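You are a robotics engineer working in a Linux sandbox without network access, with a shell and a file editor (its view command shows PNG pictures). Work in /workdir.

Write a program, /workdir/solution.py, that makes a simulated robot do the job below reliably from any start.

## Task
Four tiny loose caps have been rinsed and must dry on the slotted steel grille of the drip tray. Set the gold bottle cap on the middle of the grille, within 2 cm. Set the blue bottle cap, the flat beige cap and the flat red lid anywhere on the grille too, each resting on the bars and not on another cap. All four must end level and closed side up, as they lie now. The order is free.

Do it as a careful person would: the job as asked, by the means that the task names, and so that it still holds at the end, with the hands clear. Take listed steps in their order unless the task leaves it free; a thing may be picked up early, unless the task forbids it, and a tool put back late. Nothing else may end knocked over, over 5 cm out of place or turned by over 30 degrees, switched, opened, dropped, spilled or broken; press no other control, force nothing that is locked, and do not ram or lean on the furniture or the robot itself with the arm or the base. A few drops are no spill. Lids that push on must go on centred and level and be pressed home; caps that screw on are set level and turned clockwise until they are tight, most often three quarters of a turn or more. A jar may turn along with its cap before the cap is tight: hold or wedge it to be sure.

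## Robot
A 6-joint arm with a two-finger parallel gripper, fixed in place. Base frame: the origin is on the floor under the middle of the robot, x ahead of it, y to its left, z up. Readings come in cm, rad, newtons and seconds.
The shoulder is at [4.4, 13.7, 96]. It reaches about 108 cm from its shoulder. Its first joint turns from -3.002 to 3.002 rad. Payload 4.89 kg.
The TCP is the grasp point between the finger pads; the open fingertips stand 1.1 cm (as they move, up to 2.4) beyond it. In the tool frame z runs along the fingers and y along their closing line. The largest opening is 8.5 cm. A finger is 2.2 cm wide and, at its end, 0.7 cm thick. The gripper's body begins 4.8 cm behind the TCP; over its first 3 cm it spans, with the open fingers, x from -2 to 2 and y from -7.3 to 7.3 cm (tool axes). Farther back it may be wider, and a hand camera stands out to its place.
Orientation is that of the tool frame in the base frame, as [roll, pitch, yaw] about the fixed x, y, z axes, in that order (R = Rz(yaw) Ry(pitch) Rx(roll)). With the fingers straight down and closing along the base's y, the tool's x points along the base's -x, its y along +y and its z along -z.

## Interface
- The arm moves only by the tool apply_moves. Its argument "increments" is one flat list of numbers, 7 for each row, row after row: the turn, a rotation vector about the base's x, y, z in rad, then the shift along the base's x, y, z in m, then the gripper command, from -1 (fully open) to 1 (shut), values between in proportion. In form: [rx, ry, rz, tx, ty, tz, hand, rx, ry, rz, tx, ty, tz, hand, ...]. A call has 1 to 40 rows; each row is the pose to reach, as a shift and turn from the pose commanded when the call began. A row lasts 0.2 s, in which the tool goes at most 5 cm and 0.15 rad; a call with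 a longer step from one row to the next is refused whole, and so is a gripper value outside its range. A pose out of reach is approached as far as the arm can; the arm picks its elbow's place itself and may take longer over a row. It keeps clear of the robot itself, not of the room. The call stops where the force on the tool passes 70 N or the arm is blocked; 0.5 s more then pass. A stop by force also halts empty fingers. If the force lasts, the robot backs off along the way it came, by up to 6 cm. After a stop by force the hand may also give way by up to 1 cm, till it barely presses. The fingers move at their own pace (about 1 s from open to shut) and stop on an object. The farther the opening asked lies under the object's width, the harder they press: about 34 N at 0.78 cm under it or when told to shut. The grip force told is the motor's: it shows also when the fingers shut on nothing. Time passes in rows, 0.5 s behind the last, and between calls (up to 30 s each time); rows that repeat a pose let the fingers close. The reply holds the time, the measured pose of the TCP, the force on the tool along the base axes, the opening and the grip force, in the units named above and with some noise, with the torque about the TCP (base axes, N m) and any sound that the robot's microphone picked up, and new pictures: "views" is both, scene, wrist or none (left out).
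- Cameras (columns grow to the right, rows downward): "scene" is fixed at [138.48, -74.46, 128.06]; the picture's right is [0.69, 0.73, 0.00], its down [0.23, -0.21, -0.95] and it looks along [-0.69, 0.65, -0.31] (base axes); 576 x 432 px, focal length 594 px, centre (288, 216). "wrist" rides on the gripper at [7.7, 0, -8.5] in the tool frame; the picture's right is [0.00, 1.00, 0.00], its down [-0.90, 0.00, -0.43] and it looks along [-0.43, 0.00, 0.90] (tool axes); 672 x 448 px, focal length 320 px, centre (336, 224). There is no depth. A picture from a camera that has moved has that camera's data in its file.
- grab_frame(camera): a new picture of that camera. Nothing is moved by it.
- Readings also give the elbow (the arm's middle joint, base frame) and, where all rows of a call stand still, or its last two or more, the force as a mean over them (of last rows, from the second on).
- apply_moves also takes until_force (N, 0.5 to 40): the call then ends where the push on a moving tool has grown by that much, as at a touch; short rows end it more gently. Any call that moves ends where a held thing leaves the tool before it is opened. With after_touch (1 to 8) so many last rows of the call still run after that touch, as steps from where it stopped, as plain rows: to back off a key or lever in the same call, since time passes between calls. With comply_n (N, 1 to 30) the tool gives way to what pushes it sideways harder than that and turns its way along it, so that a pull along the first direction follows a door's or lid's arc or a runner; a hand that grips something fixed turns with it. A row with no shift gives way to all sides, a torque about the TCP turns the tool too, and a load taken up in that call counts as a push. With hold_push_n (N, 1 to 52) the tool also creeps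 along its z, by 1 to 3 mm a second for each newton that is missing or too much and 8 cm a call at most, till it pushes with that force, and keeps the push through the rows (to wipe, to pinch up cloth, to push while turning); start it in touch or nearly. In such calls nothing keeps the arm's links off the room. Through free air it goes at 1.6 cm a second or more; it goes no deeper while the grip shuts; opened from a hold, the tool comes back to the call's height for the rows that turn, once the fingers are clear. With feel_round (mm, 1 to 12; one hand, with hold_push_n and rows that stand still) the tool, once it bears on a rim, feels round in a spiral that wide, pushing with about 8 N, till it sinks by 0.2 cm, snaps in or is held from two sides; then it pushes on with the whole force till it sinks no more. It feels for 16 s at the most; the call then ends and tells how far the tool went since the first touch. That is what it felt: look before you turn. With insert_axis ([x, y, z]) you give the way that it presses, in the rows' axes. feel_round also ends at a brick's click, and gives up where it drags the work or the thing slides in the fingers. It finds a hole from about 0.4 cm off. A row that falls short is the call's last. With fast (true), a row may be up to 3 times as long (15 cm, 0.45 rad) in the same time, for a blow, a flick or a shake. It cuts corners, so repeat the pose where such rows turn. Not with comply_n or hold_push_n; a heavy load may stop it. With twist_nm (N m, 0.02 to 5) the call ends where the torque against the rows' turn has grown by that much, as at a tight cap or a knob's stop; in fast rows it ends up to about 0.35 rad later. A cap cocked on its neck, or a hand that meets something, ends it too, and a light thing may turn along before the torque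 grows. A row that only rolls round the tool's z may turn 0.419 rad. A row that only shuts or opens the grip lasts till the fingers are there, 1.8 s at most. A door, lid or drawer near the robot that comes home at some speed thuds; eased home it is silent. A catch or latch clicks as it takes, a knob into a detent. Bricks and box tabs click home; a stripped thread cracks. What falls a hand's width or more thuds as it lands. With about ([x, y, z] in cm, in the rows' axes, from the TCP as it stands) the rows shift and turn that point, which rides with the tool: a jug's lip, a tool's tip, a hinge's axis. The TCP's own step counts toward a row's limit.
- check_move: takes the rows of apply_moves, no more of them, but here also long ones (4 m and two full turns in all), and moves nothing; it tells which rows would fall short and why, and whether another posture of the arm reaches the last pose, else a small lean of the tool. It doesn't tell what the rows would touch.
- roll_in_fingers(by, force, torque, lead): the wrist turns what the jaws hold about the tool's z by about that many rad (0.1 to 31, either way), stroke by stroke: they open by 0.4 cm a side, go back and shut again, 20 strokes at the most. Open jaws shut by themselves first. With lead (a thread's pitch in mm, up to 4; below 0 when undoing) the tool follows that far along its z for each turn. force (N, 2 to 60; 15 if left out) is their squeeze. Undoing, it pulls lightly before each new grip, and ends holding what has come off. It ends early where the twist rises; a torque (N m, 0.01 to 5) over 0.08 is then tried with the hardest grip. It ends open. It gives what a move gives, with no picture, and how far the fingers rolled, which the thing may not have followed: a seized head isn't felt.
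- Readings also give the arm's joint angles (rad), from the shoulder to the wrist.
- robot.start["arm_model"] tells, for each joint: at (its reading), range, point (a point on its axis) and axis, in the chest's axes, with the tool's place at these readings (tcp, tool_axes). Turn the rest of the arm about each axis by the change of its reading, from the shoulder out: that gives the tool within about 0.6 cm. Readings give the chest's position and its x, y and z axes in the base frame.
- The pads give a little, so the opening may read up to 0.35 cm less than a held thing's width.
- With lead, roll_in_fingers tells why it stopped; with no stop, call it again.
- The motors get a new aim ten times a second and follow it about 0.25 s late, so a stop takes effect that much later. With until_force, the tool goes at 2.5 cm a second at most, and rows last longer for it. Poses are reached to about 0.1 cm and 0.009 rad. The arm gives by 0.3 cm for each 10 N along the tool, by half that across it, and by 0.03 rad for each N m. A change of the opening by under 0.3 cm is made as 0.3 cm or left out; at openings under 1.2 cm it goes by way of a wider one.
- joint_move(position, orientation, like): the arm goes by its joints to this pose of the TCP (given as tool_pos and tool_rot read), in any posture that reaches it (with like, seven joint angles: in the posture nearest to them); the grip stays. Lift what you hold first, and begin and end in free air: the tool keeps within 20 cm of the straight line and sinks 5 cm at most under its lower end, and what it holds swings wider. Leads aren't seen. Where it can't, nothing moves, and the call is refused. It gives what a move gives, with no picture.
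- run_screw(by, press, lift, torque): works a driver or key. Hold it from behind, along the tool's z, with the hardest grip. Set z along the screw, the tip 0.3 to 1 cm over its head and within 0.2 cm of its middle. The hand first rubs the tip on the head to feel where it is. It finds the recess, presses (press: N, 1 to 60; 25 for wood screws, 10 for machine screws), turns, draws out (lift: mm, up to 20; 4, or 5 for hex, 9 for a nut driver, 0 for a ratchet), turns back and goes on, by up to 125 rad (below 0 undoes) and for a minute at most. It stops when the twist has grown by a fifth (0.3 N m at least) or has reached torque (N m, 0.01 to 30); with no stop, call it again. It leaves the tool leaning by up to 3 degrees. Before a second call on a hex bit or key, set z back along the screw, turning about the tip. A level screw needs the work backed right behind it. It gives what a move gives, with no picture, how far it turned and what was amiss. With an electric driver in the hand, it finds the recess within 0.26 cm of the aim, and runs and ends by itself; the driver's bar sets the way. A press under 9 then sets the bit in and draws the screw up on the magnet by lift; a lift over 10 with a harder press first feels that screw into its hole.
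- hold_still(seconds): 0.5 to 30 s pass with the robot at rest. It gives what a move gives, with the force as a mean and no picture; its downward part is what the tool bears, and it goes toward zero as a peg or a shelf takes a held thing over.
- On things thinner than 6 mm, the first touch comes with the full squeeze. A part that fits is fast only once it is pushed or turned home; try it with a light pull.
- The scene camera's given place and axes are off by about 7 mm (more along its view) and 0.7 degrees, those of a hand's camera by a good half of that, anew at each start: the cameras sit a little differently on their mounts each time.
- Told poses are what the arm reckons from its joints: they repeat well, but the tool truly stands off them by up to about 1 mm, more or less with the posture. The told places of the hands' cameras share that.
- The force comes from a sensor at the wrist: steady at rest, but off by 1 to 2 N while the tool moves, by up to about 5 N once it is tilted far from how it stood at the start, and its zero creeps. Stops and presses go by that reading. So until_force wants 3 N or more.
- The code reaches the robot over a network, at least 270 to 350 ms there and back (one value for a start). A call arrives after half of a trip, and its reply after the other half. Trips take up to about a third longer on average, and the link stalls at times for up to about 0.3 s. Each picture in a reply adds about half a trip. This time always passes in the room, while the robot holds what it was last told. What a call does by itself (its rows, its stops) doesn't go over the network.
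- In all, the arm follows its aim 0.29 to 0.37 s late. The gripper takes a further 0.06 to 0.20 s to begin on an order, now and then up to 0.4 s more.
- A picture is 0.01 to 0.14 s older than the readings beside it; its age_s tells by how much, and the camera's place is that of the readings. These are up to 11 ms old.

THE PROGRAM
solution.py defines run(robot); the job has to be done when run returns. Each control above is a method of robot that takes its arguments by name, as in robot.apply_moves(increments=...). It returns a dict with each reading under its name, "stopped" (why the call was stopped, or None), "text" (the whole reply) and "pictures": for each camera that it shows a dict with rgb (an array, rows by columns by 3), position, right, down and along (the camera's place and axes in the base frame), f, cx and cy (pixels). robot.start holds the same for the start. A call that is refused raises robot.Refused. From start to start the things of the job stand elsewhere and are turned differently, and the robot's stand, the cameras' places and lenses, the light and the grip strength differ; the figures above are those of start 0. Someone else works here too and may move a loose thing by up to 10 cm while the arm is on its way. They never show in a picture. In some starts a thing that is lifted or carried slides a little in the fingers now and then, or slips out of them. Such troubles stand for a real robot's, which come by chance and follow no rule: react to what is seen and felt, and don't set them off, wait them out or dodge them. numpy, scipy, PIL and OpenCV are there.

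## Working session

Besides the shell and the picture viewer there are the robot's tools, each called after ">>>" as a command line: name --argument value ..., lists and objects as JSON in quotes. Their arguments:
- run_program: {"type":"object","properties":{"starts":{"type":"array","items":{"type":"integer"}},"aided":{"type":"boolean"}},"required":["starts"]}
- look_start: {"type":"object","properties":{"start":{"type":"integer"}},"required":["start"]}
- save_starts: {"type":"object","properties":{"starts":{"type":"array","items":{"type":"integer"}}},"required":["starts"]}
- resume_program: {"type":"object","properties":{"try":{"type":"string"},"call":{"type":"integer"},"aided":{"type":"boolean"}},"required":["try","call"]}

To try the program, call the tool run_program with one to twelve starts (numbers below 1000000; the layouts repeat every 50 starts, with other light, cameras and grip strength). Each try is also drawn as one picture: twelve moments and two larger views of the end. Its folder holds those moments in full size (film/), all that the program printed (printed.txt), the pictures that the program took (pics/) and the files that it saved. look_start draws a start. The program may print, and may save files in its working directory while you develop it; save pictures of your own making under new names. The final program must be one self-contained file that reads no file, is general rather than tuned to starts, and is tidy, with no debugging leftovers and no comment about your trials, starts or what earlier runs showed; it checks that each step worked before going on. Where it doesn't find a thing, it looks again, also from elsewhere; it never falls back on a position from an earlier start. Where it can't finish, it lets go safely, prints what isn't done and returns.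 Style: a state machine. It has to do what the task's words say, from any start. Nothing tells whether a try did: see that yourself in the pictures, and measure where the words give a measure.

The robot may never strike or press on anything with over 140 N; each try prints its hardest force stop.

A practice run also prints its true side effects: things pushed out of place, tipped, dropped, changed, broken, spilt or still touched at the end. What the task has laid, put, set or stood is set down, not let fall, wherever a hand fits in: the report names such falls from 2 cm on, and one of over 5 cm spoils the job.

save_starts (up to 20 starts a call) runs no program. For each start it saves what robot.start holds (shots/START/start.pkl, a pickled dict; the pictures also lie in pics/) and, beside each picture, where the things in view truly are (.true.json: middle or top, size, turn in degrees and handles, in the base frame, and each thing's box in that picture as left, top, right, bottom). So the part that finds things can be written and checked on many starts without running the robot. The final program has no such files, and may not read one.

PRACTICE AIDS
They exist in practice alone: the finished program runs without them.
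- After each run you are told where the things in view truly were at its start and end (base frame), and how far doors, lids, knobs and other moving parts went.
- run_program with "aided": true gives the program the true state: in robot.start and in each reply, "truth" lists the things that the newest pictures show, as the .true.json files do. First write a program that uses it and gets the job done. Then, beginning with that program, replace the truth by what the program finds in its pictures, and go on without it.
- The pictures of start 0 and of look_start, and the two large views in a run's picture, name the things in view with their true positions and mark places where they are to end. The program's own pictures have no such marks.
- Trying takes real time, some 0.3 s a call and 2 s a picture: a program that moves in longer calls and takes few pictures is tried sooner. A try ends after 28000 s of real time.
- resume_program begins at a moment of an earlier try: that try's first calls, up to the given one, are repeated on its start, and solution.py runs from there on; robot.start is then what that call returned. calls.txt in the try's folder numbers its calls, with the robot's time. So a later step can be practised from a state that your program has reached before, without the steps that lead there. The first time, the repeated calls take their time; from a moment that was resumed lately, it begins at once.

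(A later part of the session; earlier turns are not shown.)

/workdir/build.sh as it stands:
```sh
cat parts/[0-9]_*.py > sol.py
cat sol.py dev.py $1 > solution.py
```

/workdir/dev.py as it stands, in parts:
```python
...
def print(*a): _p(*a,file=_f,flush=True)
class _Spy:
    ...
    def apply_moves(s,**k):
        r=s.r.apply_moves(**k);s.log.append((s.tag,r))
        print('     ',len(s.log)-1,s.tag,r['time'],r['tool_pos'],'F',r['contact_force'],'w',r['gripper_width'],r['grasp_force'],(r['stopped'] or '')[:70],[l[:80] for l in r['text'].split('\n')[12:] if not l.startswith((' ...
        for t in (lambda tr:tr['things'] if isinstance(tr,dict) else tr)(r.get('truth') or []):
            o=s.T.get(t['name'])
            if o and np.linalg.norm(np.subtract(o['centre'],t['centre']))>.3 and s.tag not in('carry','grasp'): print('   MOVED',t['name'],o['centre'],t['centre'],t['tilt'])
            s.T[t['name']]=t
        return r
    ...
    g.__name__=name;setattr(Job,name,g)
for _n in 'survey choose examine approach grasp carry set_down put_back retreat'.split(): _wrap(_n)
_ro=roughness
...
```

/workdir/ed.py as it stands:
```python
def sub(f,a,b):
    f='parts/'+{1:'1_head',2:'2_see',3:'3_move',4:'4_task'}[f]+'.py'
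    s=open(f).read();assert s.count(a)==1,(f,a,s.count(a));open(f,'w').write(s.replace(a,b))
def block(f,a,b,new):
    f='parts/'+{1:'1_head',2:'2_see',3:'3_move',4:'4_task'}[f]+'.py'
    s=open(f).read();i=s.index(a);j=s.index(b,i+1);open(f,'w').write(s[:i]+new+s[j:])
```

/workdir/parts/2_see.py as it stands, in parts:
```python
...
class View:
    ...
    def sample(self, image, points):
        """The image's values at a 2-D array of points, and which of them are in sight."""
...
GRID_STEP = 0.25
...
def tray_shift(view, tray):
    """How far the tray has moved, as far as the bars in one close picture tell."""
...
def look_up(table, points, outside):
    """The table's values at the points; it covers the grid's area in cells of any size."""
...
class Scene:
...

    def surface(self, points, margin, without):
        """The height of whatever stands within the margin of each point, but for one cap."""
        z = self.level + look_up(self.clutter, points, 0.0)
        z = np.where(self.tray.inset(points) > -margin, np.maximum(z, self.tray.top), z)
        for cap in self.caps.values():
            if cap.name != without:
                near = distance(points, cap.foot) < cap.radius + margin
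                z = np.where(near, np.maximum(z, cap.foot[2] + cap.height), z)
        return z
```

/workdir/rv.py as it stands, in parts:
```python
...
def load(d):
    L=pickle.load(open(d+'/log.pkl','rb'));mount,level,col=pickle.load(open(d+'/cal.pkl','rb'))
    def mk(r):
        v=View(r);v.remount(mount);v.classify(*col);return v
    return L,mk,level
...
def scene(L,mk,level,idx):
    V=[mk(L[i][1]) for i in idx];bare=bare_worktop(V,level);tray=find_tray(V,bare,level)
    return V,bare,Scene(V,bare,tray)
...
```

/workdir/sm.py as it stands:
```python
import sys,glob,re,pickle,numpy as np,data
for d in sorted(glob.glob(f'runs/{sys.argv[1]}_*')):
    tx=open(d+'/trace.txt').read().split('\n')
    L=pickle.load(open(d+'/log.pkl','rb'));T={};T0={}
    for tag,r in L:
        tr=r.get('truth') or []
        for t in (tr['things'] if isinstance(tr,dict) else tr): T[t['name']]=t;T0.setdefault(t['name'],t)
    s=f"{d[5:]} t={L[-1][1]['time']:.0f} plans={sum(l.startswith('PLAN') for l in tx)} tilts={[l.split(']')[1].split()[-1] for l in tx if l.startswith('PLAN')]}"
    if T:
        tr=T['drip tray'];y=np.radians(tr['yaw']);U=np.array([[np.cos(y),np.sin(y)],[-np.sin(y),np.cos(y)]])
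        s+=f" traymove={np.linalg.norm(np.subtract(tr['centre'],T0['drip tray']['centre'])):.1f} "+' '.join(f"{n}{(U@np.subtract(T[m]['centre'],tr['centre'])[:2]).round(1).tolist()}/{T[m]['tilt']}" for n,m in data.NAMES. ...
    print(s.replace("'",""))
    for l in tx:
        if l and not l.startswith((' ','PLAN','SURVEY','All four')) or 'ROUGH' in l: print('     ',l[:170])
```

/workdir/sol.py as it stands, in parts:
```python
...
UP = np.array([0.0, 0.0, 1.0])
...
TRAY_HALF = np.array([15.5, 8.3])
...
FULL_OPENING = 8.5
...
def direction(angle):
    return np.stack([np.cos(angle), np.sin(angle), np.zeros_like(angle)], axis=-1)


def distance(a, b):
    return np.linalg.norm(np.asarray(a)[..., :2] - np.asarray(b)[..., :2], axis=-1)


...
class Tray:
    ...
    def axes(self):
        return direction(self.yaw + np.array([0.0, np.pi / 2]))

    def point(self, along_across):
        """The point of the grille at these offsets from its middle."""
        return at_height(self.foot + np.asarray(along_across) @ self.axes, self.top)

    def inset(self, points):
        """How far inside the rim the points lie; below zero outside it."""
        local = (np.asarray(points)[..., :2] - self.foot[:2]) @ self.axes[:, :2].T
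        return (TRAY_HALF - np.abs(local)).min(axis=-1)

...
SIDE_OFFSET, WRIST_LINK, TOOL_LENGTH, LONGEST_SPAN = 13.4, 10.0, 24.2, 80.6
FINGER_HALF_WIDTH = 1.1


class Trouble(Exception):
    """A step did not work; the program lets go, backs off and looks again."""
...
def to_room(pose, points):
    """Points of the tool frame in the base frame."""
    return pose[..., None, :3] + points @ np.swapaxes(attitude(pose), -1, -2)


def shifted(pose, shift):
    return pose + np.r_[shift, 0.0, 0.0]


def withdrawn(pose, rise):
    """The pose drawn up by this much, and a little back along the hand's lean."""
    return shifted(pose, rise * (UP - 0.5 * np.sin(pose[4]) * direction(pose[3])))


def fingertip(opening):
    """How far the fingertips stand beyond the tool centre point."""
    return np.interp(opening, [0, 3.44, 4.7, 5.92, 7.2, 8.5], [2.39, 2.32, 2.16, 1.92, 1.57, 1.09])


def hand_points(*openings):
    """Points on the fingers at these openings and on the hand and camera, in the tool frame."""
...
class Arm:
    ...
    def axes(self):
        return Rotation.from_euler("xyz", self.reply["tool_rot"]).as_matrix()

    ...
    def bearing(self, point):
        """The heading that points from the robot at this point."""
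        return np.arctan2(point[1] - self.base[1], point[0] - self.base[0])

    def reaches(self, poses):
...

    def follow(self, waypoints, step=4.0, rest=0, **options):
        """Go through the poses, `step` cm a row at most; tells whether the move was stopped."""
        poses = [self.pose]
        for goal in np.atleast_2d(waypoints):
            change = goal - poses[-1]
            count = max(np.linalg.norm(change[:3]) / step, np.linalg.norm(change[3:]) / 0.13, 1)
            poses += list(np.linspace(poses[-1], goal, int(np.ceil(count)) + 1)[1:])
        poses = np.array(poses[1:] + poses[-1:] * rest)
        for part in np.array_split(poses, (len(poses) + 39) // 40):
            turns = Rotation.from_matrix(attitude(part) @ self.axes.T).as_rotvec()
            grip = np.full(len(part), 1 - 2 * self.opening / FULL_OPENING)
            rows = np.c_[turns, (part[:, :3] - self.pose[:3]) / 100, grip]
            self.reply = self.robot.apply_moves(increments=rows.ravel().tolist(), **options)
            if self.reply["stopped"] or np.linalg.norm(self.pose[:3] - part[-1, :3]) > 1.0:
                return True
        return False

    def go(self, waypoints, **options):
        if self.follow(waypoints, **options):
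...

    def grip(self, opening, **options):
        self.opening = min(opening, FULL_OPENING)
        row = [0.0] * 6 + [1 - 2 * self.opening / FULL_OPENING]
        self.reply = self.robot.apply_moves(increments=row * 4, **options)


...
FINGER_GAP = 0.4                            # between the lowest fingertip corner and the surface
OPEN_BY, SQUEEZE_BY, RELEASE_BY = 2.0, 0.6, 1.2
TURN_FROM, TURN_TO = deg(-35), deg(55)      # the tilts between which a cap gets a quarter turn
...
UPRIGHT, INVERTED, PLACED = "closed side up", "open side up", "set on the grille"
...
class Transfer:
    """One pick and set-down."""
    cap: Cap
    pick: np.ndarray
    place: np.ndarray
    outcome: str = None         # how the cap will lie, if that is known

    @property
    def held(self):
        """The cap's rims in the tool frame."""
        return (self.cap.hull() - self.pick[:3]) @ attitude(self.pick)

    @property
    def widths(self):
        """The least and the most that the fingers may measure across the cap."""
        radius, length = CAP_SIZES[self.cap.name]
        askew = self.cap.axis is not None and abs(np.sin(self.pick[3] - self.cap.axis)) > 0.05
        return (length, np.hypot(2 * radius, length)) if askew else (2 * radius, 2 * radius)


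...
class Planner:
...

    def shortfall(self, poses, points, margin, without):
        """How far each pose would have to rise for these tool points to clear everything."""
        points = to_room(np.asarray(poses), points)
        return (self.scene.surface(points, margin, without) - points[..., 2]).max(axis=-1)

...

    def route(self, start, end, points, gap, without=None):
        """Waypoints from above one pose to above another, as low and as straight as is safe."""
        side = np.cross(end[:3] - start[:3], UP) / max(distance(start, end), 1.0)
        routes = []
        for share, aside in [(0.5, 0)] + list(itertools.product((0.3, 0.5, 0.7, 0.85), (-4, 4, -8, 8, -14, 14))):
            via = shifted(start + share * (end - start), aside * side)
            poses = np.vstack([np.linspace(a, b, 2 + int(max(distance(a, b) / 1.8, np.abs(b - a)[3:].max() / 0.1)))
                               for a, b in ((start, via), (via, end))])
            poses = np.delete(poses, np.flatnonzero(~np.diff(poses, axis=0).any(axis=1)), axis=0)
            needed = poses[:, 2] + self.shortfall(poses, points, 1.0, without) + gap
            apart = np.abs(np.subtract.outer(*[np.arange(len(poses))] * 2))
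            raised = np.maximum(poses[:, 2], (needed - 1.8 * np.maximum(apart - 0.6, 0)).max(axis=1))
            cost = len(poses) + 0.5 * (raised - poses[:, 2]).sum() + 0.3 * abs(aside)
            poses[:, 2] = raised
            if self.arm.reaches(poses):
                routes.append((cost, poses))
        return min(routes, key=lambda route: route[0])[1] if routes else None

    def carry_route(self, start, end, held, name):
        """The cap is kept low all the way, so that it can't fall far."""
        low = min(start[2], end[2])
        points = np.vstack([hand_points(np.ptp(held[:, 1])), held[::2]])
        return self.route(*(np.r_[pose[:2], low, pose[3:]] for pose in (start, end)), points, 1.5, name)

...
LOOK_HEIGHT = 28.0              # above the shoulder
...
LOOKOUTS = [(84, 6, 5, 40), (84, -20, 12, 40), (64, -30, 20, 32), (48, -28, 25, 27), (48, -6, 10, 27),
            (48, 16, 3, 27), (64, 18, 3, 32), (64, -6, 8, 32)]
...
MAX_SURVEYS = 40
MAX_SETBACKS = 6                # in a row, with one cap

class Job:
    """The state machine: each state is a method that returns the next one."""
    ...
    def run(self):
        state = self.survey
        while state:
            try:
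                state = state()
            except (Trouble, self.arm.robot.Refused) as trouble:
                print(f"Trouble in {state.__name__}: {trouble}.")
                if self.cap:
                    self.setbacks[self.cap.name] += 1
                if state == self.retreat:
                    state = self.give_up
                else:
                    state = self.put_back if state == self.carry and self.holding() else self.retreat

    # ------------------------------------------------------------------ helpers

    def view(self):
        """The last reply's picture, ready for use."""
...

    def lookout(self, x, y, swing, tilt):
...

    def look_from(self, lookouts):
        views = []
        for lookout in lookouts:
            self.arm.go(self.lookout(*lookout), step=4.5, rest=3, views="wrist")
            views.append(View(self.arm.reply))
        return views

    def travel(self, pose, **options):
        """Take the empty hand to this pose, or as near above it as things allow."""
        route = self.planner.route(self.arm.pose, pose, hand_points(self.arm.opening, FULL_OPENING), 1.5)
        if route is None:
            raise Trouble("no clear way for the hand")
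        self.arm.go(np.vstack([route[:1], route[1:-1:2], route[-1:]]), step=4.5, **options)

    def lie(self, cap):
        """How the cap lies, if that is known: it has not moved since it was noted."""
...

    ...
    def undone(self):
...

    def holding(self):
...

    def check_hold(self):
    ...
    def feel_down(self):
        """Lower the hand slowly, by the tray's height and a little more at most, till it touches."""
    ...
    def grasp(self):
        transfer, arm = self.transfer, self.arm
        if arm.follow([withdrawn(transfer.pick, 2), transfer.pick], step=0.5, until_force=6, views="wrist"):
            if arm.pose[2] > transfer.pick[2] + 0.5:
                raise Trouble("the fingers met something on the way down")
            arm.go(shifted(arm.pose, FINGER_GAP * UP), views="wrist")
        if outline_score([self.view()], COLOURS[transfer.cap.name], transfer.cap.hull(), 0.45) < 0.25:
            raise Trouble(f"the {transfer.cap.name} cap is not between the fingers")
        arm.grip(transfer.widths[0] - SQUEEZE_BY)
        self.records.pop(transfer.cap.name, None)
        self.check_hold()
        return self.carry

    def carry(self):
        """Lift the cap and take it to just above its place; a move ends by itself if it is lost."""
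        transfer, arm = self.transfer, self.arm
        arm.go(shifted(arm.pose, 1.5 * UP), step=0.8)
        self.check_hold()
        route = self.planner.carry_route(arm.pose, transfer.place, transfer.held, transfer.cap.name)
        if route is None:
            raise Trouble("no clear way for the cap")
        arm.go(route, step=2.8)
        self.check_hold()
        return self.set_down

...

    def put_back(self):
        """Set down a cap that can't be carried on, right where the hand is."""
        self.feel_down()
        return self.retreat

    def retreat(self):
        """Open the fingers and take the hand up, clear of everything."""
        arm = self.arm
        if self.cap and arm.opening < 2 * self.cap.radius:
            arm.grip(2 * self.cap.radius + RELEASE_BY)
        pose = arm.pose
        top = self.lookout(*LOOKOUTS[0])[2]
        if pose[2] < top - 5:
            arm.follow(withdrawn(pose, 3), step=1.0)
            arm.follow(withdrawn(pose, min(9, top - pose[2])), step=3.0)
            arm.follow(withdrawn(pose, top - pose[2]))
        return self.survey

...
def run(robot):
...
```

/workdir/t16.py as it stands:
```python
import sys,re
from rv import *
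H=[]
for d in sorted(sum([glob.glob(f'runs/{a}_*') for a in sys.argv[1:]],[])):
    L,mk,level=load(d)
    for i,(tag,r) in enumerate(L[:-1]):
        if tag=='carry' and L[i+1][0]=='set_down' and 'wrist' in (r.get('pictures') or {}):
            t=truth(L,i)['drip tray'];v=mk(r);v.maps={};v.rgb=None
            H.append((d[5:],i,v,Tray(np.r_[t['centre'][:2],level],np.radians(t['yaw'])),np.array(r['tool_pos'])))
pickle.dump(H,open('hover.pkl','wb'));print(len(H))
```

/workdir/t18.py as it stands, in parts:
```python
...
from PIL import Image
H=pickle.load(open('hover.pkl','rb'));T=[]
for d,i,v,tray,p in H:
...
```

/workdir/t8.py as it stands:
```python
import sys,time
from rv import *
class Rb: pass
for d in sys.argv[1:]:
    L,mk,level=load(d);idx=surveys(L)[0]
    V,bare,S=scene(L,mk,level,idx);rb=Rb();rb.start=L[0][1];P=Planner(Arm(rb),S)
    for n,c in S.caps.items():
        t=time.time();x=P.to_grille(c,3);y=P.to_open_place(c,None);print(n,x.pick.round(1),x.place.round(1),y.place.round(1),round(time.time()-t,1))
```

View /workdir/v/a.png

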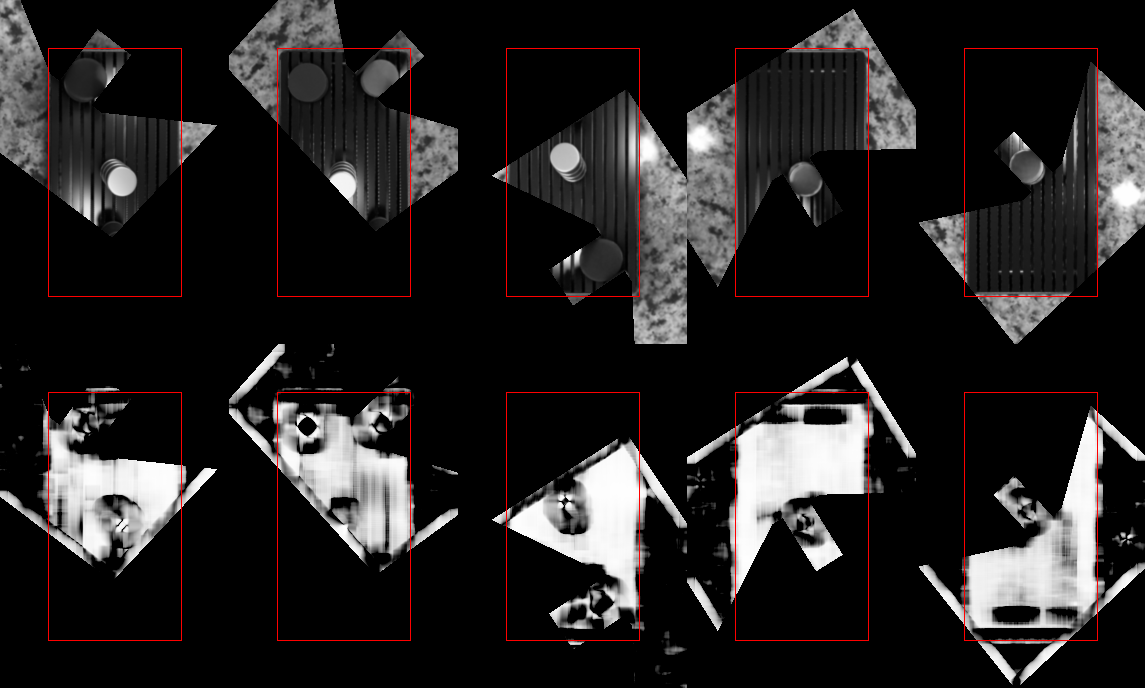

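```bash
cd /workdir && cat > e4.py <<'E'
from ed import *
block(2,'def tray_shift','def fit_cap','''def tray_shift(view, tray):
    """The least move of the tray that explains one close picture of it."""
    along, across = (np.arange(-half - 11, half + 11, GRID_STEP) for half in TRAY_HALF)
    points = tray.point(np.stack(np.meshgrid(along, across, indexing="ij"), axis=-1))
    stone = 1 - np.max(list(view.maps.values()), axis=0)
    evidence, seen = view.sample(np.float32(view.maps["tray"] - stone), points)
    size = np.round(2 * TRAY_HALF / GRID_STEP).astype(int)
    area = ndimage.uniform_filter(evidence * seen, size, mode="constant") * 4 * TRAY_HALF.prod()
    merit = area - 2.0 * distance(points, tray.foot)
    return points[np.unravel_index(merit.argmax(), merit.shape)] - tray.point([0, 0])


''')
E
python e4.py; sh build.sh; sed -i 's/;v.maps={};v.rgb=None/;v.rgb=None;v.maps={k:m.astype(np.float16) for k,m in v.maps.items()}/' t16.py; python t16.py 010 012 013; python t17.py
```

```text
116
still [0.3 0.5 0.7 0.9] [(np.float64(0.5830951894845341), '012_start8', 59, [0.5, -0.3]), (np.float64(0.7433034373659221), '013_start18', 38, [0.3, 0.7]), (np.float64(0.7433034373659222), '013_start17', 59, [0.2, 0.7]), (np.float64(0.8602325267042583), '013_start17', 17, [0.5, 0.7]), (np.float64(0.9300537618869145), '012_start4', 38, [-0.8, -0.5])]
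moved 165 [[ 0.5  3.   5.9 14.8]
 [ 0.4  0.7  1.2  1.9]] 2.702484369277954
```

```bash
cd /workdir && cat > t17.py <<'E'
from rv import *
H=pickle.load(open('hover.pkl','rb'));rng=np.random.default_rng(0);M=[]
for d,i,v,tr,p in H:
    for k in range(6):
        m=direction(rng.uniform(0,6.3))*rng.uniform(3,10);old=replace(tr,foot=tr.foot-m,yaw=tr.yaw+rng.uniform(-.15,.15))
        if old.inset(p)<3.5: continue
        s=tray_shift(v,old);M.append((round(float(tr.inset(p+s)),1),d,i,(tr.axes@m).round(1).tolist(),(tr.axes@s).round(1).tolist(),(tr.axes@(p-tr.foot)).round(1).tolist()))
print(len(M));[print(x) for x in sorted(M)[:6]]
print(max(M,key=lambda x:abs(x[3][0]-x[4][0])))
E
python t17.py
```

```text
306
(-1.8, '013_start12', 80, [7.3, 3.0], [-6.0, 3.9], [-11.3, -3.9])
(2.7, '013_start18', 38, [9.7, 0.4], [10.4, 1.5], [-7.2, 4.1])
(2.8, '013_start25', 38, [3.1, -1.5], [0.4, -1.3], [5.9, -4.2])
(3.0, '013_start13', 38, [3.2, 3.3], [3.5, 4.0], [9.0, -0.3])
(3.2, '010_start16', 38, [5.3, 3.0], [5.4, 4.7], [-8.9, 0.4])
(3.2, '013_start17', 59, [-3.7, 3.9], [-3.2, 4.5], [-7.7, 0.7])
(-1.8, '013_start12', 80, [7.3, 3.0], [-6.0, 3.9], [-11.3, -3.9])
```

```bash
cd /workdir && cat > e5.py <<'E'
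from ed import *
sub(2,'''    def surface(self, points, margin, without):
        """The height of whatever stands within the margin of each point, but for one cap."""
        z = self.level + look_up(self.clutter, points, 0.0)
        z = np.where(self.tray.inset(points) > -margin, np.maximum(z, self.tray.top), z)
''','''    def move_tray(self, shift):
        for thing in [self.tray] + [cap for cap in self.caps.values() if cap.foot[2] > self.level + 1]:
            thing.foot = thing.foot + shift

    def surface(self, points, margin, without, berth=0.0):
        """The height of whatever stands within the margin of each point, but for one cap."""
        z = self.level + look_up(self.clutter, points, 0.0)
        z = np.where(self.tray.inset(points) > -margin - berth, np.maximum(z, self.tray.top), z)
''')
sub(3,'''    def shortfall(self, poses, points, margin, without):''','''    def shortfall(self, poses, points, margin, without, berth=0.0):''')
sub(3,"self.scene.surface(points, margin, without) -","self.scene.surface(points, margin, without, berth) -")
sub(3,"def route(self, start, end, points, gap, without=None):","def route(self, start, end, points, without=None):")
sub(3,"self.shortfall(poses, points, 1.0, without) + gap","self.shortfall(poses, points, 1.0, without, TRAY_BERTH) + TRAVEL_GAP")
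sub(3,"points, 1.5, name)","points, name)")
sub(3,"OPEN_BY, SQUEEZE_BY","TRAVEL_GAP, TRAY_BERTH = 1.5, 4.0           # kept above things, and round the tray, on the way\nOPEN_BY, SQUEEZE_BY")
sub(4,"hand_points(self.arm.opening, FULL_OPENING), 1.5)","hand_points(self.arm.opening, FULL_OPENING))")
sub(3,'''    def grip(self, opening, **options):
        self.opening = min(opening, FULL_OPENING)
        row = [0.0] * 6 + [1 - 2 * self.opening / FULL_OPENING]
        self.reply = self.robot.apply_moves(increments=row * 4, **options)
''','''    def glide(self, goal, **options):
        """Go to a pose high in free air, drawing in wherever the straight way is out of reach."""
        poses = []
        for pose in in_steps(self.pose, goal, FAST_STEP):
            while not self.reaches(pose) and distance(pose, self.base) > 45:
                pose = shifted(pose, -direction(self.bearing(pose)))
            poses.append(pose)
        self.go(poses, **options)

    def grip(self, opening):
        self.opening = min(opening, FULL_OPENING)
        row = [0.0] * 6 + [1 - 2 * self.opening / FULL_OPENING]
        self.reply = self.robot.apply_moves(increments=row * 4)
''')
sub(3,'''            change = goal - poses[-1]
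            count = max(np.linalg.norm(change[:3]) / step, np.linalg.norm(change[3:]) / 0.13, 1)
            poses += list(np.linspace(poses[-1], goal, int(np.ceil(count)) + 1)[1:])
''','''            poses += list(in_steps(poses[-1], goal, step))
''')
sub(3,"def follow(self, waypoints, step=4.0,","def follow(self, waypoints, step=FAST_STEP,")
sub(3,"FINGER_HALF_WIDTH = 1.1\n","FINGER_HALF_WIDTH = 1.1\nFAST_STEP, TURN_STEP = 4.5, 0.13            # the most that the hand goes in one row\n")
sub(3,'''def fingertip(opening):''','''def in_steps(start, goal, step):
    """The poses, one for each row, that lead straight to the goal."""
    change = goal - start
    count = max(np.linalg.norm(change[:3]) / step, np.linalg.norm(change[3:]) / TURN_STEP, 1)
    return np.linspace(start, goal, int(np.ceil(count)) + 1)[1:]


def fingertip(opening):''')
sub(4,'self.arm.go(self.lookout(*lookout), step=4.5, rest=3, views="wrist")','self.arm.glide(self.lookout(*lookout), rest=3, views="wrist")')
sub(4,"route[-1:]]), step=4.5, **options)","route[-1:]]), **options)")
sub(4,'''        pose = arm.pose
        top = self.lookout(*LOOKOUTS[0])[2]
        if pose[2] < top - 5:
            arm.follow(withdrawn(pose, 3), step=1.0)
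            arm.follow(withdrawn(pose, min(9, top - pose[2])), step=3.0)
            arm.follow(withdrawn(pose, top - pose[2]))
''','''        pose = arm.pose
        rise = arm.base[2] + LOOK_HEIGHT - pose[2]
        if rise > 9:
            arm.follow(withdrawn(pose, 3), step=1.0)
            arm.follow(withdrawn(pose, 9), step=3.0)
        arm.glide(withdrawn(pose, rise))
''')
sub(4,'''                if state == self.retreat:
                    state = self.give_up
                else:
                    state = self.put_back if state == self.carry and self.holding() else self.retreat
''','''                if state == self.retreat:
                    state = self.give_up
                elif state in (self.lift, self.carry, self.check_place) and self.holding():
                    state = self.put_back
                else:
                    state = self.retreat
''')
sub(4,'''        self.check_hold()
        return self.carry

    def carry''','''        self.check_hold()
        return self.lift

    def carry''')
block(4,'    def carry(self)','    def put_back','''    def lift(self):
        self.arm.go(shifted(self.arm.pose, TRAVEL_GAP * UP), step=0.8)
        self.check_hold()
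        return self.carry

    def carry(self):
        """Take the cap to just above its place; the move ends by itself if the cap is lost."""
        transfer = self.transfer
        route = self.planner.carry_route(self.arm.pose, transfer.place, transfer.held, transfer.cap.name)
        if route is None:
            raise Trouble("no clear way for the cap")
        self.arm.go(route, step=2.8, rest=2, views="wrist")
        self.check_hold()
        return self.check_place if transfer.outcome == PLACED else self.set_down

    def check_place(self):
        """See that the grille is still under the cap; if it has moved, follow it as far as the arm can."""
        shift = tray_shift(self.view(), self.scene.tray)
        if np.linalg.norm(shift) < 1.5 or self.transfer.corrections == MAX_CORRECTIONS:
            return self.set_down
        print(f"The tray has moved by {np.linalg.norm(shift):.0f} cm.")
        self.scene.move_tray(shift)
        places = (shifted(self.transfer.place, share * shift) for share in np.linspace(1, 0.2, 5))
        self.transfer.place = next((place for place in places if self.arm.reaches(shifted(place, 4 * UP))),
                                   self.transfer.place)
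        self.transfer.corrections += 1
        return self.carry

    def set_down(self):
        """Lower the cap till it touches; if something is in its place, take it back."""
        transfer, arm = self.transfer, self.arm
        touched = (arm.follow(shifted(transfer.place, 0.6 * UP), step=0.25, until_force=4)
                   or arm.follow(shifted(transfer.place, -0.7 * UP), step=0.08, until_force=3)
                   or self.feel_down())
        self.check_hold()
        too_high = arm.pose[2] - transfer.place[2]
        if too_high > 0.9 and transfer.outcome == PLACED:
            print(f"Something is in the way of the {transfer.cap.name} cap; it is taken back.")
            self.setbacks[transfer.cap.name] += 1
            transfer.place, transfer.outcome = transfer.pick, None
            return self.lift
        if not touched or abs(too_high) > 0.9:
            raise Trouble(f"the {transfer.cap.name} cap did not touch down where it should")
        self.records[transfer.cap.name] = to_room(arm.pose, transfer.held).mean(axis=0), transfer.outcome
        return self.retreat

''')
sub(3,'''if that is known
''','''if that is known
    corrections: int = 0        # of the place, on the way
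''')
sub(4,'''MAX_SETBACKS = 6                # in a row, with one cap''','''MAX_SETBACKS = 9                # with one cap
MAX_CORRECTIONS = 4''')
E
python e5.py; sed -i "s/grasp carry set_down/grasp lift carry check_place set_down/; s/s.tag not in('carry','grasp')/(s.tag not in('carry','grasp','lift','set_down') or t['name']=='drip tray')/" dev.py; sh build.sh; python t8.py runs/013_start12
```

```text
blue [65.2 -9.  95.9 -0.   0.7] [106.1 -15.1  99.6  -0.    0.7] [ 66.3 -14.5  95.9  -0.1   0.3] 0.4
beige [ 65.3 -21.8  95.8  -0.2   0.7] [106.1 -15.1  99.5  -0.    0.7] [ 63.4 -17.5  95.9  -0.2   0.3] 0.3
red [65.4  3.9 95.8  0.2  0.7] [106.1 -15.1  99.5  -0.    0.7] [60.4  6.5 95.8  0.3  0.3] 0.4
gold [65.3 16.7 95.9  0.4  0.7] [ 1.069e+02 -8.400e+00  9.960e+01  1.000e-01  7.000e-01] [66.3 12.4 95.9  0.3  0.3] 0.1
```

>>> run_program --starts '[77,59,63,52,55,56,57,60,61,65,66,68]' --aided true

```text
start 77: the program ran to its end; ended at 270 s after 90 calls; force stops 0; side effects: none; picture: runs/016_start77/film.png
truly, at the start (base frame, cm): olive oil bottle cap middle [66.0, 17.0, 94.1], turned -90.0 degrees; drip tray middle [104.3, -7.3, 94.8], turned -39.0 degrees; seasoned salt jar cap middle [66.0, -22.0, 93.6], turned -90.0 degrees; white wine vinegar bottle cap middle [66.0, -9.0, 94.0], turned -90.0 degrees; curry powder jar lid middle [66.0, 4.0, 93.7], turned -90.0 degrees
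truly, at the end (base frame, cm): olive oil bottle cap middle [104.4, -7.4, 97.8], turned -110.0 degrees; drip tray middle [104.3, -7.3, 94.8], turned -39.0 degrees; seasoned salt jar cap middle [95.9, -0.5, 97.3], turned -70.0 degrees; white wine vinegar bottle cap middle [102.7, -0.8, 97.7], turned -82.0 degrees; curry powder jar lid middle [97.7, -7.1, 97.4], turned -98.0 degrees

start 59: the program ran to its end; ended at 279 s after 90 calls; force stops 0; side effects: none; picture: runs/016_start59/film.png
truly, at the start (base frame, cm): olive oil bottle cap middle [71.0, 12.0, 94.1], turned -90.0 degrees; drip tray middle [94.3, -18.1, 94.8], turned -22.0 degrees; seasoned salt jar cap middle [71.0, -27.0, 93.6], turned -90.0 degrees; white wine vinegar bottle cap middle [71.0, -14.0, 94.0], turned -90.0 degrees; curry powder jar lid middle [71.0, -1.0, 93.7], turned -90.0 degrees
truly, at the end (base frame, cm): olive oil bottle cap middle [94.6, -18.2, 97.8], turned -111.0 degrees; drip tray middle [94.3, -18.1, 94.8], turned -22.0 degrees; seasoned salt jar cap middle [86.4, -19.1, 97.3], turned -81.0 degrees; white wine vinegar bottle cap middle [102.9, -22.0, 97.7], turned -90.0 degrees; curry powder jar lid middle [89.4, -11.7, 97.4], turned -104.0 degrees

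start 63: the program ran to its end; ended at 276 s after 90 calls; force stops 0; side effects: none; picture: runs/016_start63/film.png
truly, at the start (base frame, cm): olive oil bottle cap middle [66.0, 12.0, 94.1], turned -90.0 degrees; drip tray middle [94.5, -18.9, 94.8], turned -27.0 degrees; seasoned salt jar cap middle [66.0, -27.0, 93.6], turned -90.0 degrees; white wine vinegar bottle cap middle [66.0, -14.0, 94.0], turned -90.0 degrees; curry powder jar lid middle [66.0, -1.0, 93.7], turned -90.0 degrees
truly, at the end (base frame, cm): olive oil bottle cap middle [94.4, -19.2, 97.8], turned -113.0 degrees; drip tray middle [94.5, -18.9, 94.8], turned -27.0 degrees; seasoned salt jar cap middle [86.2, -19.5, 97.3], turned -80.0 degrees; white wine vinegar bottle cap middle [102.7, -23.4, 97.7], turned -90.0 degrees; curry powder jar lid middle [90.0, -12.3, 97.4], turned -98.0 degrees; curry powder jar middle [83.4, 23.1, 98.5], turned -126.0 degrees

start 52: the program ran to its end; ended at 343 s after 110 calls; force stops 0; side effects: none; picture: runs/016_start52/film.png
truly, at the start (base frame, cm): olive oil bottle cap middle [66.0, 12.0, 94.1], turned -90.0 degrees; drip tray middle [99.2, -24.2, 94.8], turned -3.0 degrees; seasoned salt jar cap middle [66.0, -27.0, 93.6], turned -90.0 degrees; white wine vinegar bottle cap middle [66.0, -14.0, 94.0], turned -90.0 degrees; curry powder jar lid middle [66.0, -1.0, 93.7], turned -90.0 degrees
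truly, at the end (base frame, cm): olive oil bottle cap middle [99.4, -24.4, 97.8], turned -116.0 degrees; drip tray middle [99.2, -24.2, 94.8], turned -3.0 degrees; seasoned salt jar cap middle [88.4, -23.9, 97.3], turned -83.0 degrees; white wine vinegar bottle cap middle [93.7, -27.9, 97.7], turned -94.0 degrees; curry powder jar lid middle [94.2, -20.0, 97.4], turned -102.0 degrees

start 55: the program ran to its end; ended at 284 s after 90 calls; force stops 0; side effects: none; picture: runs/016_start55/film.png
truly, at the start (base frame, cm): olive oil bottle cap middle [61.0, 12.0, 94.1], turned -90.0 degrees; drip tray middle [83.7, -14.5, 94.8], turned -23.0 degrees; seasoned salt jar cap middle [61.0, -27.0, 93.6], turned -90.0 degrees; white wine vinegar bottle cap middle [61.0, -14.0, 94.0], turned -90.0 degrees; curry powder jar lid middle [61.0, -1.0, 93.7], turned -90.0 degrees; curry powder jar middle [76.1, 15.8, 98.5], turned 142.0 degrees; seasoned salt jar middle [79.8, 36.3, 96.5], turned 155.0 degrees
truly, at the end (base frame, cm): olive oil bottle cap middle [83.8, -14.6, 97.8], turned -112.0 degrees; drip tray middle [83.7, -14.5, 94.8], turned -23.0 degrees; seasoned salt jar cap middle [77.1, -11.8, 97.3], turned -73.0 degrees; white wine vinegar bottle cap middle [95.6, -15.2, 97.7], turned -85.0 degrees; curry powder jar lid middle [91.9, -22.5, 97.4], turned -104.0 degrees; curry powder jar middle [76.1, 15.8, 98.5], turned 142.0 degrees
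truly, parts that move: grinder head turns from 0 (shut) to 360 (open) degrees: -0 at the start, -0 to -0 on the way, -0 at the end

start 56: the program ran to its end; ended at 529 s after 172 calls; force stops 0; side effects: none; picture: runs/016_start56/film.png
truly, at the start (base frame, cm): olive oil bottle cap middle [66.0, 12.0, 94.1], turned -90.0 degrees; drip tray middle [90.6, -14.4, 94.8], turned -177.0 degrees; seasoned salt jar cap middle [66.0, -27.0, 93.6], turned -90.0 degrees; white wine vinegar bottle cap middle [66.0, -14.0, 94.0], turned -90.0 degrees; curry powder jar lid middle [66.0, -1.0, 93.7], turned -90.0 degrees; curry powder jar middle [81.8, 26.5, 98.5], turned -155.0 degrees
truly, at the end (base frame, cm): olive oil bottle cap middle [90.5, -14.1, 97.8], turned 77.0 degrees; drip tray middle [90.6, -14.4, 94.8], turned -177.0 degrees; seasoned salt jar cap middle [79.5, -10.8, 97.3], turned -76.0 degrees; white wine vinegar bottle cap middle [98.1, -14.1, 97.7], turned -78.0 degrees; curry powder jar lid middle [80.1, -19.0, 97.4], turned -103.0 degrees

start 57: the program ran to its end; ended at 268 s after 90 calls; force stops 0; side effects: none; picture: runs/016_start57/film.png
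truly, at the start (base frame, cm): olive oil bottle cap middle [61.0, 12.0, 94.1], turned -90.0 degrees; drip tray middle [87.7, -14.3, 94.8], turned 172.0 degrees; seasoned salt jar cap middle [61.0, -27.0, 93.6], turned -90.0 degrees; white wine vinegar bottle cap middle [61.0, -14.0, 94.0], turned -90.0 degrees; curry powder jar lid middle [61.0, -1.0, 93.7], turned -90.0 degrees
truly, at the end (base frame, cm): olive oil bottle cap middle [87.8, -14.5, 97.8], turned -112.0 degrees; drip tray middle [87.7, -14.3, 94.8], turned 172.0 degrees; seasoned salt jar cap middle [80.8, -13.6, 97.3], turned -74.0 degrees; white wine vinegar bottle cap middle [99.4, -12.0, 97.7], turned -82.0 degrees; curry powder jar lid middle [96.5, -19.7, 97.4], turned -102.0 degrees; curry powder jar middle [80.4, 20.7, 98.5], turned -162.0 degrees
truly, parts that move: grinder head turns from 0 (shut) to 360 (open) degrees: -0 at the start, -0 to -0 on the way, -0 at the end; kitchen scale tare button slides from 0 (shut) to 2 (open) mm: -0 at the start, -0 to -0 on the way, -0 at the end

start 60: the program ran to its end; ended at 268 s after 90 calls; force stops 0; side effects: none; picture: runs/016_start60/film.png
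truly, at the start (base frame, cm): olive oil bottle cap middle [66.0, 17.0, 94.1], turned -90.0 degrees; drip tray middle [87.3, 2.8, 94.8], turned 83.0 degrees; seasoned salt jar cap middle [66.0, -22.0, 93.6], turned -90.0 degrees; white wine vinegar bottle cap middle [66.0, -9.0, 94.0], turned -90.0 degrees; curry powder jar lid middle [66.0, 4.0, 93.7], turned -90.0 degrees
truly, at the end (base frame, cm): olive oil bottle cap middle [87.6, 2.7, 97.8], turned -94.0 degrees; drip tray middle [87.3, 2.8, 94.8], turned 83.0 degrees; seasoned salt jar cap middle [82.0, -7.7, 97.3], turned -75.0 degrees; white wine vinegar bottle cap middle [90.0, -8.9, 97.7], turned -75.0 degrees; curry powder jar lid middle [88.6, 10.0, 97.4], turned -87.0 degrees

start 61: the program ran to its end; ended at 262 s after 90 calls; force stops 0; side effects: none; picture: runs/016_start61/film.png
truly, at the start (base frame, cm): olive oil bottle cap middle [66.0, 17.0, 94.1], turned -90.0 degrees; drip tray middle [91.7, 0.6, 94.8], turned -167.0 degrees; seasoned salt jar cap middle [66.0, -22.0, 93.6], turned -90.0 degrees; white wine vinegar bottle cap middle [66.0, -9.0, 94.0], turned -90.0 degrees; curry powder jar lid middle [66.0, 4.0, 93.7], turned -90.0 degrees; ramekin middle [92.0, -35.0, 95.3], turned -90.0 degrees; dip dish middle [88.0, -46.0, 94.5], turned -90.0 degrees
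truly, at the end (base frame, cm): olive oil bottle cap middle [92.0, 0.7, 97.8], turned -105.0 degrees; drip tray middle [91.7, 0.6, 94.8], turned -167.0 degrees; seasoned salt jar cap middle [80.5, 2.0, 97.3], turned -69.0 degrees; white wine vinegar bottle cap middle [99.3, 2.2, 97.7], turned -80.0 degrees; curry powder jar lid middle [82.3, -5.8, 97.4], turned -99.0 degrees; curry powder jar middle [88.8, 19.8, 98.5], turned 64.0 degrees

start 65: the program ran to its end; ended at 279 s after 90 calls; force stops 0; side effects: none; picture: runs/016_start65/film.png
truly, at the start (base frame, cm): olive oil bottle cap middle [71.0, 12.0, 94.1], turned -90.0 degrees; drip tray middle [103.4, -13.6, 94.8], turned -20.0 degrees; seasoned salt jar cap middle [71.0, -27.0, 93.6], turned -90.0 degrees; white wine vinegar bottle cap middle [71.0, -14.0, 94.0], turned -90.0 degrees; curry powder jar lid middle [71.0, -1.0, 93.7], turned -90.0 degrees
truly, at the end (base frame, cm): olive oil bottle cap middle [103.6, -13.8, 97.8], turned -108.0 degrees; drip tray middle [103.4, -13.6, 94.8], turned -20.0 degrees; seasoned salt jar cap middle [93.4, -10.0, 97.3], turned -74.0 degrees; white wine vinegar bottle cap middle [100.1, -8.1, 97.7], turned -82.0 degrees; curry powder jar lid middle [97.2, -15.7, 97.4], turned -100.0 degrees

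start 66: the program ran to its end; ended at 272 s after 90 calls; force stops 0; side effects: none; picture: runs/016_start66/film.png
truly, at the start (base frame, cm): olive oil bottle cap middle [66.0, 7.0, 94.1], turned -90.0 degrees; drip tray middle [96.2, -18.6, 94.8], turned 165.0 degrees; seasoned salt jar cap middle [66.0, -32.0, 93.6], turned -90.0 degrees; white wine vinegar bottle cap middle [66.0, -19.0, 94.0], turned -90.0 degrees; curry powder jar lid middle [66.0, -6.0, 93.7], turned -90.0 degrees; seasoned salt jar middle [79.4, 12.6, 96.5], turned 46.0 degrees
truly, at the end (base frame, cm): olive oil bottle cap middle [96.2, -18.7, 97.8], turned -108.0 degrees; drip tray middle [96.2, -18.6, 94.8], turned 165.0 degrees; seasoned salt jar cap middle [88.2, -20.6, 97.3], turned -75.0 degrees; white wine vinegar bottle cap middle [103.5, -20.6, 97.7], turned -81.0 degrees; curry powder jar lid middle [90.3, -12.9, 97.4], turned -93.0 degrees; seasoned salt jar middle [79.4, 12.6, 96.5], turned 46.0 degrees; curry powder jar middle [92.7, 4.6, 98.5], turned -3.0 degrees

start 68: the program ran to its end; ended at 275 s after 90 calls; force stops 0; side effects: none; picture: runs/016_start68/film.png
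truly, at the start (base frame, cm): olive oil bottle cap middle [71.0, 17.0, 94.1], turned -90.0 degrees; drip tray middle [97.5, -5.7, 94.8], turned -87.0 degrees; seasoned salt jar cap middle [71.0, -22.0, 93.6], turned -90.0 degrees; white wine vinegar bottle cap middle [71.0, -9.0, 94.0], turned -90.0 degrees; curry powder jar lid middle [71.0, 4.0, 93.7], turned -90.0 degrees
truly, at the end (base frame, cm): olive oil bottle cap middle [97.6, -5.5, 97.8], turned -107.0 degrees; drip tray middle [97.5, -5.7, 94.8], turned -87.0 degrees; seasoned salt jar cap middle [93.4, 1.4, 97.3], turned -70.0 degrees; white wine vinegar bottle cap middle [101.5, 1.7, 97.7], turned -82.0 degrees; curry powder jar lid middle [98.3, -16.7, 97.4], turned -105.0 degrees
truly, parts that move: grinder head turns from 0 (shut) to 360 (open) degrees: -0 at the start, -0 to -0 on the way, -0 at the end
```

```bash
cd /workdir && python sm.py 016 | sed 's/tilts=.*traymove/traymove/' | grep -v ROUGH; grep MOVED runs/016_*/trace.txt | cut -c1-150
```

```text
016_start52 t=343 plans=5 traymove=0.0 gold[0.2, -0.2]/0 blue[-5.3, -4.0]/0 red[-5.2, 3.9]/0 beige[-10.8, -0.3]/0
      Trouble in carry: a move ended early (stopped in row 18: the held thing left the tool; the commanded pose is now the measured one).
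016_start55 t=284 plans=4 traymove=0.0 gold[0.1, -0.1]/0 blue[11.2, 4.0]/0 red[10.7, -4.2]/0 beige[-7.1, -0.1]/0
016_start56 t=529 plans=8 traymove=0.0 gold[0.1, -0.3]/0 blue[-7.5, 0.1]/0 red[10.7, 4.0]/0 beige[10.9, -4.2]/0
      Trouble in carry: a move ended early (stopped in row 12: the held thing left the tool; the commanded pose is now the measured one).
016_start57 t=268 plans=4 traymove=0.0 gold[-0.1, 0.2]/0 blue[-11.3, -3.9]/0 red[-9.5, 4.1]/0 beige[6.9, 0.3]/0
016_start59 t=279 plans=4 traymove=0.0 gold[0.3, 0.0]/0 blue[9.4, -0.4]/0 red[-6.9, 4.1]/0 beige[-7.0, -3.9]/0
016_start60 t=268 plans=4 traymove=0.0 gold[-0.1, -0.3]/0 blue[-11.3, -4.1]/0 red[7.3, -0.4]/0 beige[-11.1, 4.0]/0
016_start61 t=261 plans=4 traymove=0.0 gold[-0.3, -0.0]/0 blue[-7.8, 0.2]/0 red[10.6, 4.1]/0 beige[10.6, -3.9]/0
016_start63 t=276 plans=4 traymove=0.0 gold[0.0, -0.3]/0 blue[9.3, -0.3]/0 red[-7.0, 3.8]/0 beige[-7.1, -4.3]/0
016_start65 t=279 plans=4 traymove=0.0 gold[0.3, -0.1]/0 blue[-5.0, 4.0]/0 red[-5.1, -4.1]/0 beige[-10.6, -0.0]/0
016_start66 t=271 plans=4 traymove=0.0 gold[-0.0, 0.1]/0 blue[-7.6, 0.0]/0 red[7.2, -4.0]/0 beige[7.2, 4.0]/0
016_start68 t=275 plans=4 traymove=0.0 gold[-0.2, 0.1]/0 blue[-7.2, 4.4]/0 red[11.0, 0.2]/0 beige[-7.3, -3.7]/0
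016_start77 t=270 plans=4 traymove=0.0 gold[0.1, -0.0]/0 blue[-5.3, 4.0]/0 red[-5.3, -4.0]/0 beige[-10.8, -0.0]/0
```

```bash
cd /workdir && cat > move_test.py <<'E'
def _main(j):
    rng=np.random.default_rng(int(abs(j.arm.reply['pictures']['wrist']['rgb'].astype(int).sum())))
    s0=Job.survey;done=set()
    def survey(self):
        n=s0(self)
        if n==self.choose and self.undone():
            name=self.undone()[0];m=direction(rng.uniform(0,6.3))*rng.uniform(3,10)
            if (name,'t') not in done and name in('gold','red') and self.lie(self.scene.caps[name]):
                done.add((name,'t'))
                while distance(self.scene.tray.foot+m,[4.4,13.7])>106: m=direction(rng.uniform(0,6.3))*rng.uniform(3,10)
                self.scene.move_tray(m);print('BELIEF tray',(self.scene.tray.axes@m).round(1))
                for k,c in self.scene.caps.items():
                    if c.foot[2]>95: self.records[k]=(c.foot,self.records[k][1])
                self.undo=m
            elif (name,'c') not in done and name in('blue','beige'):
                done.add((name,'c'));c=self.scene.caps[name];m*=rng.choice([.2,.4,1]);c.foot=c.foot+m;self.records[name]=(c.foot,UPRIGHT);print('BELIEF',name,m.round(1))
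        return n
    survey.__name__='survey';Job.survey=survey
    j.run()
E
sh build.sh move_test.py
```

```text
(no output)
```

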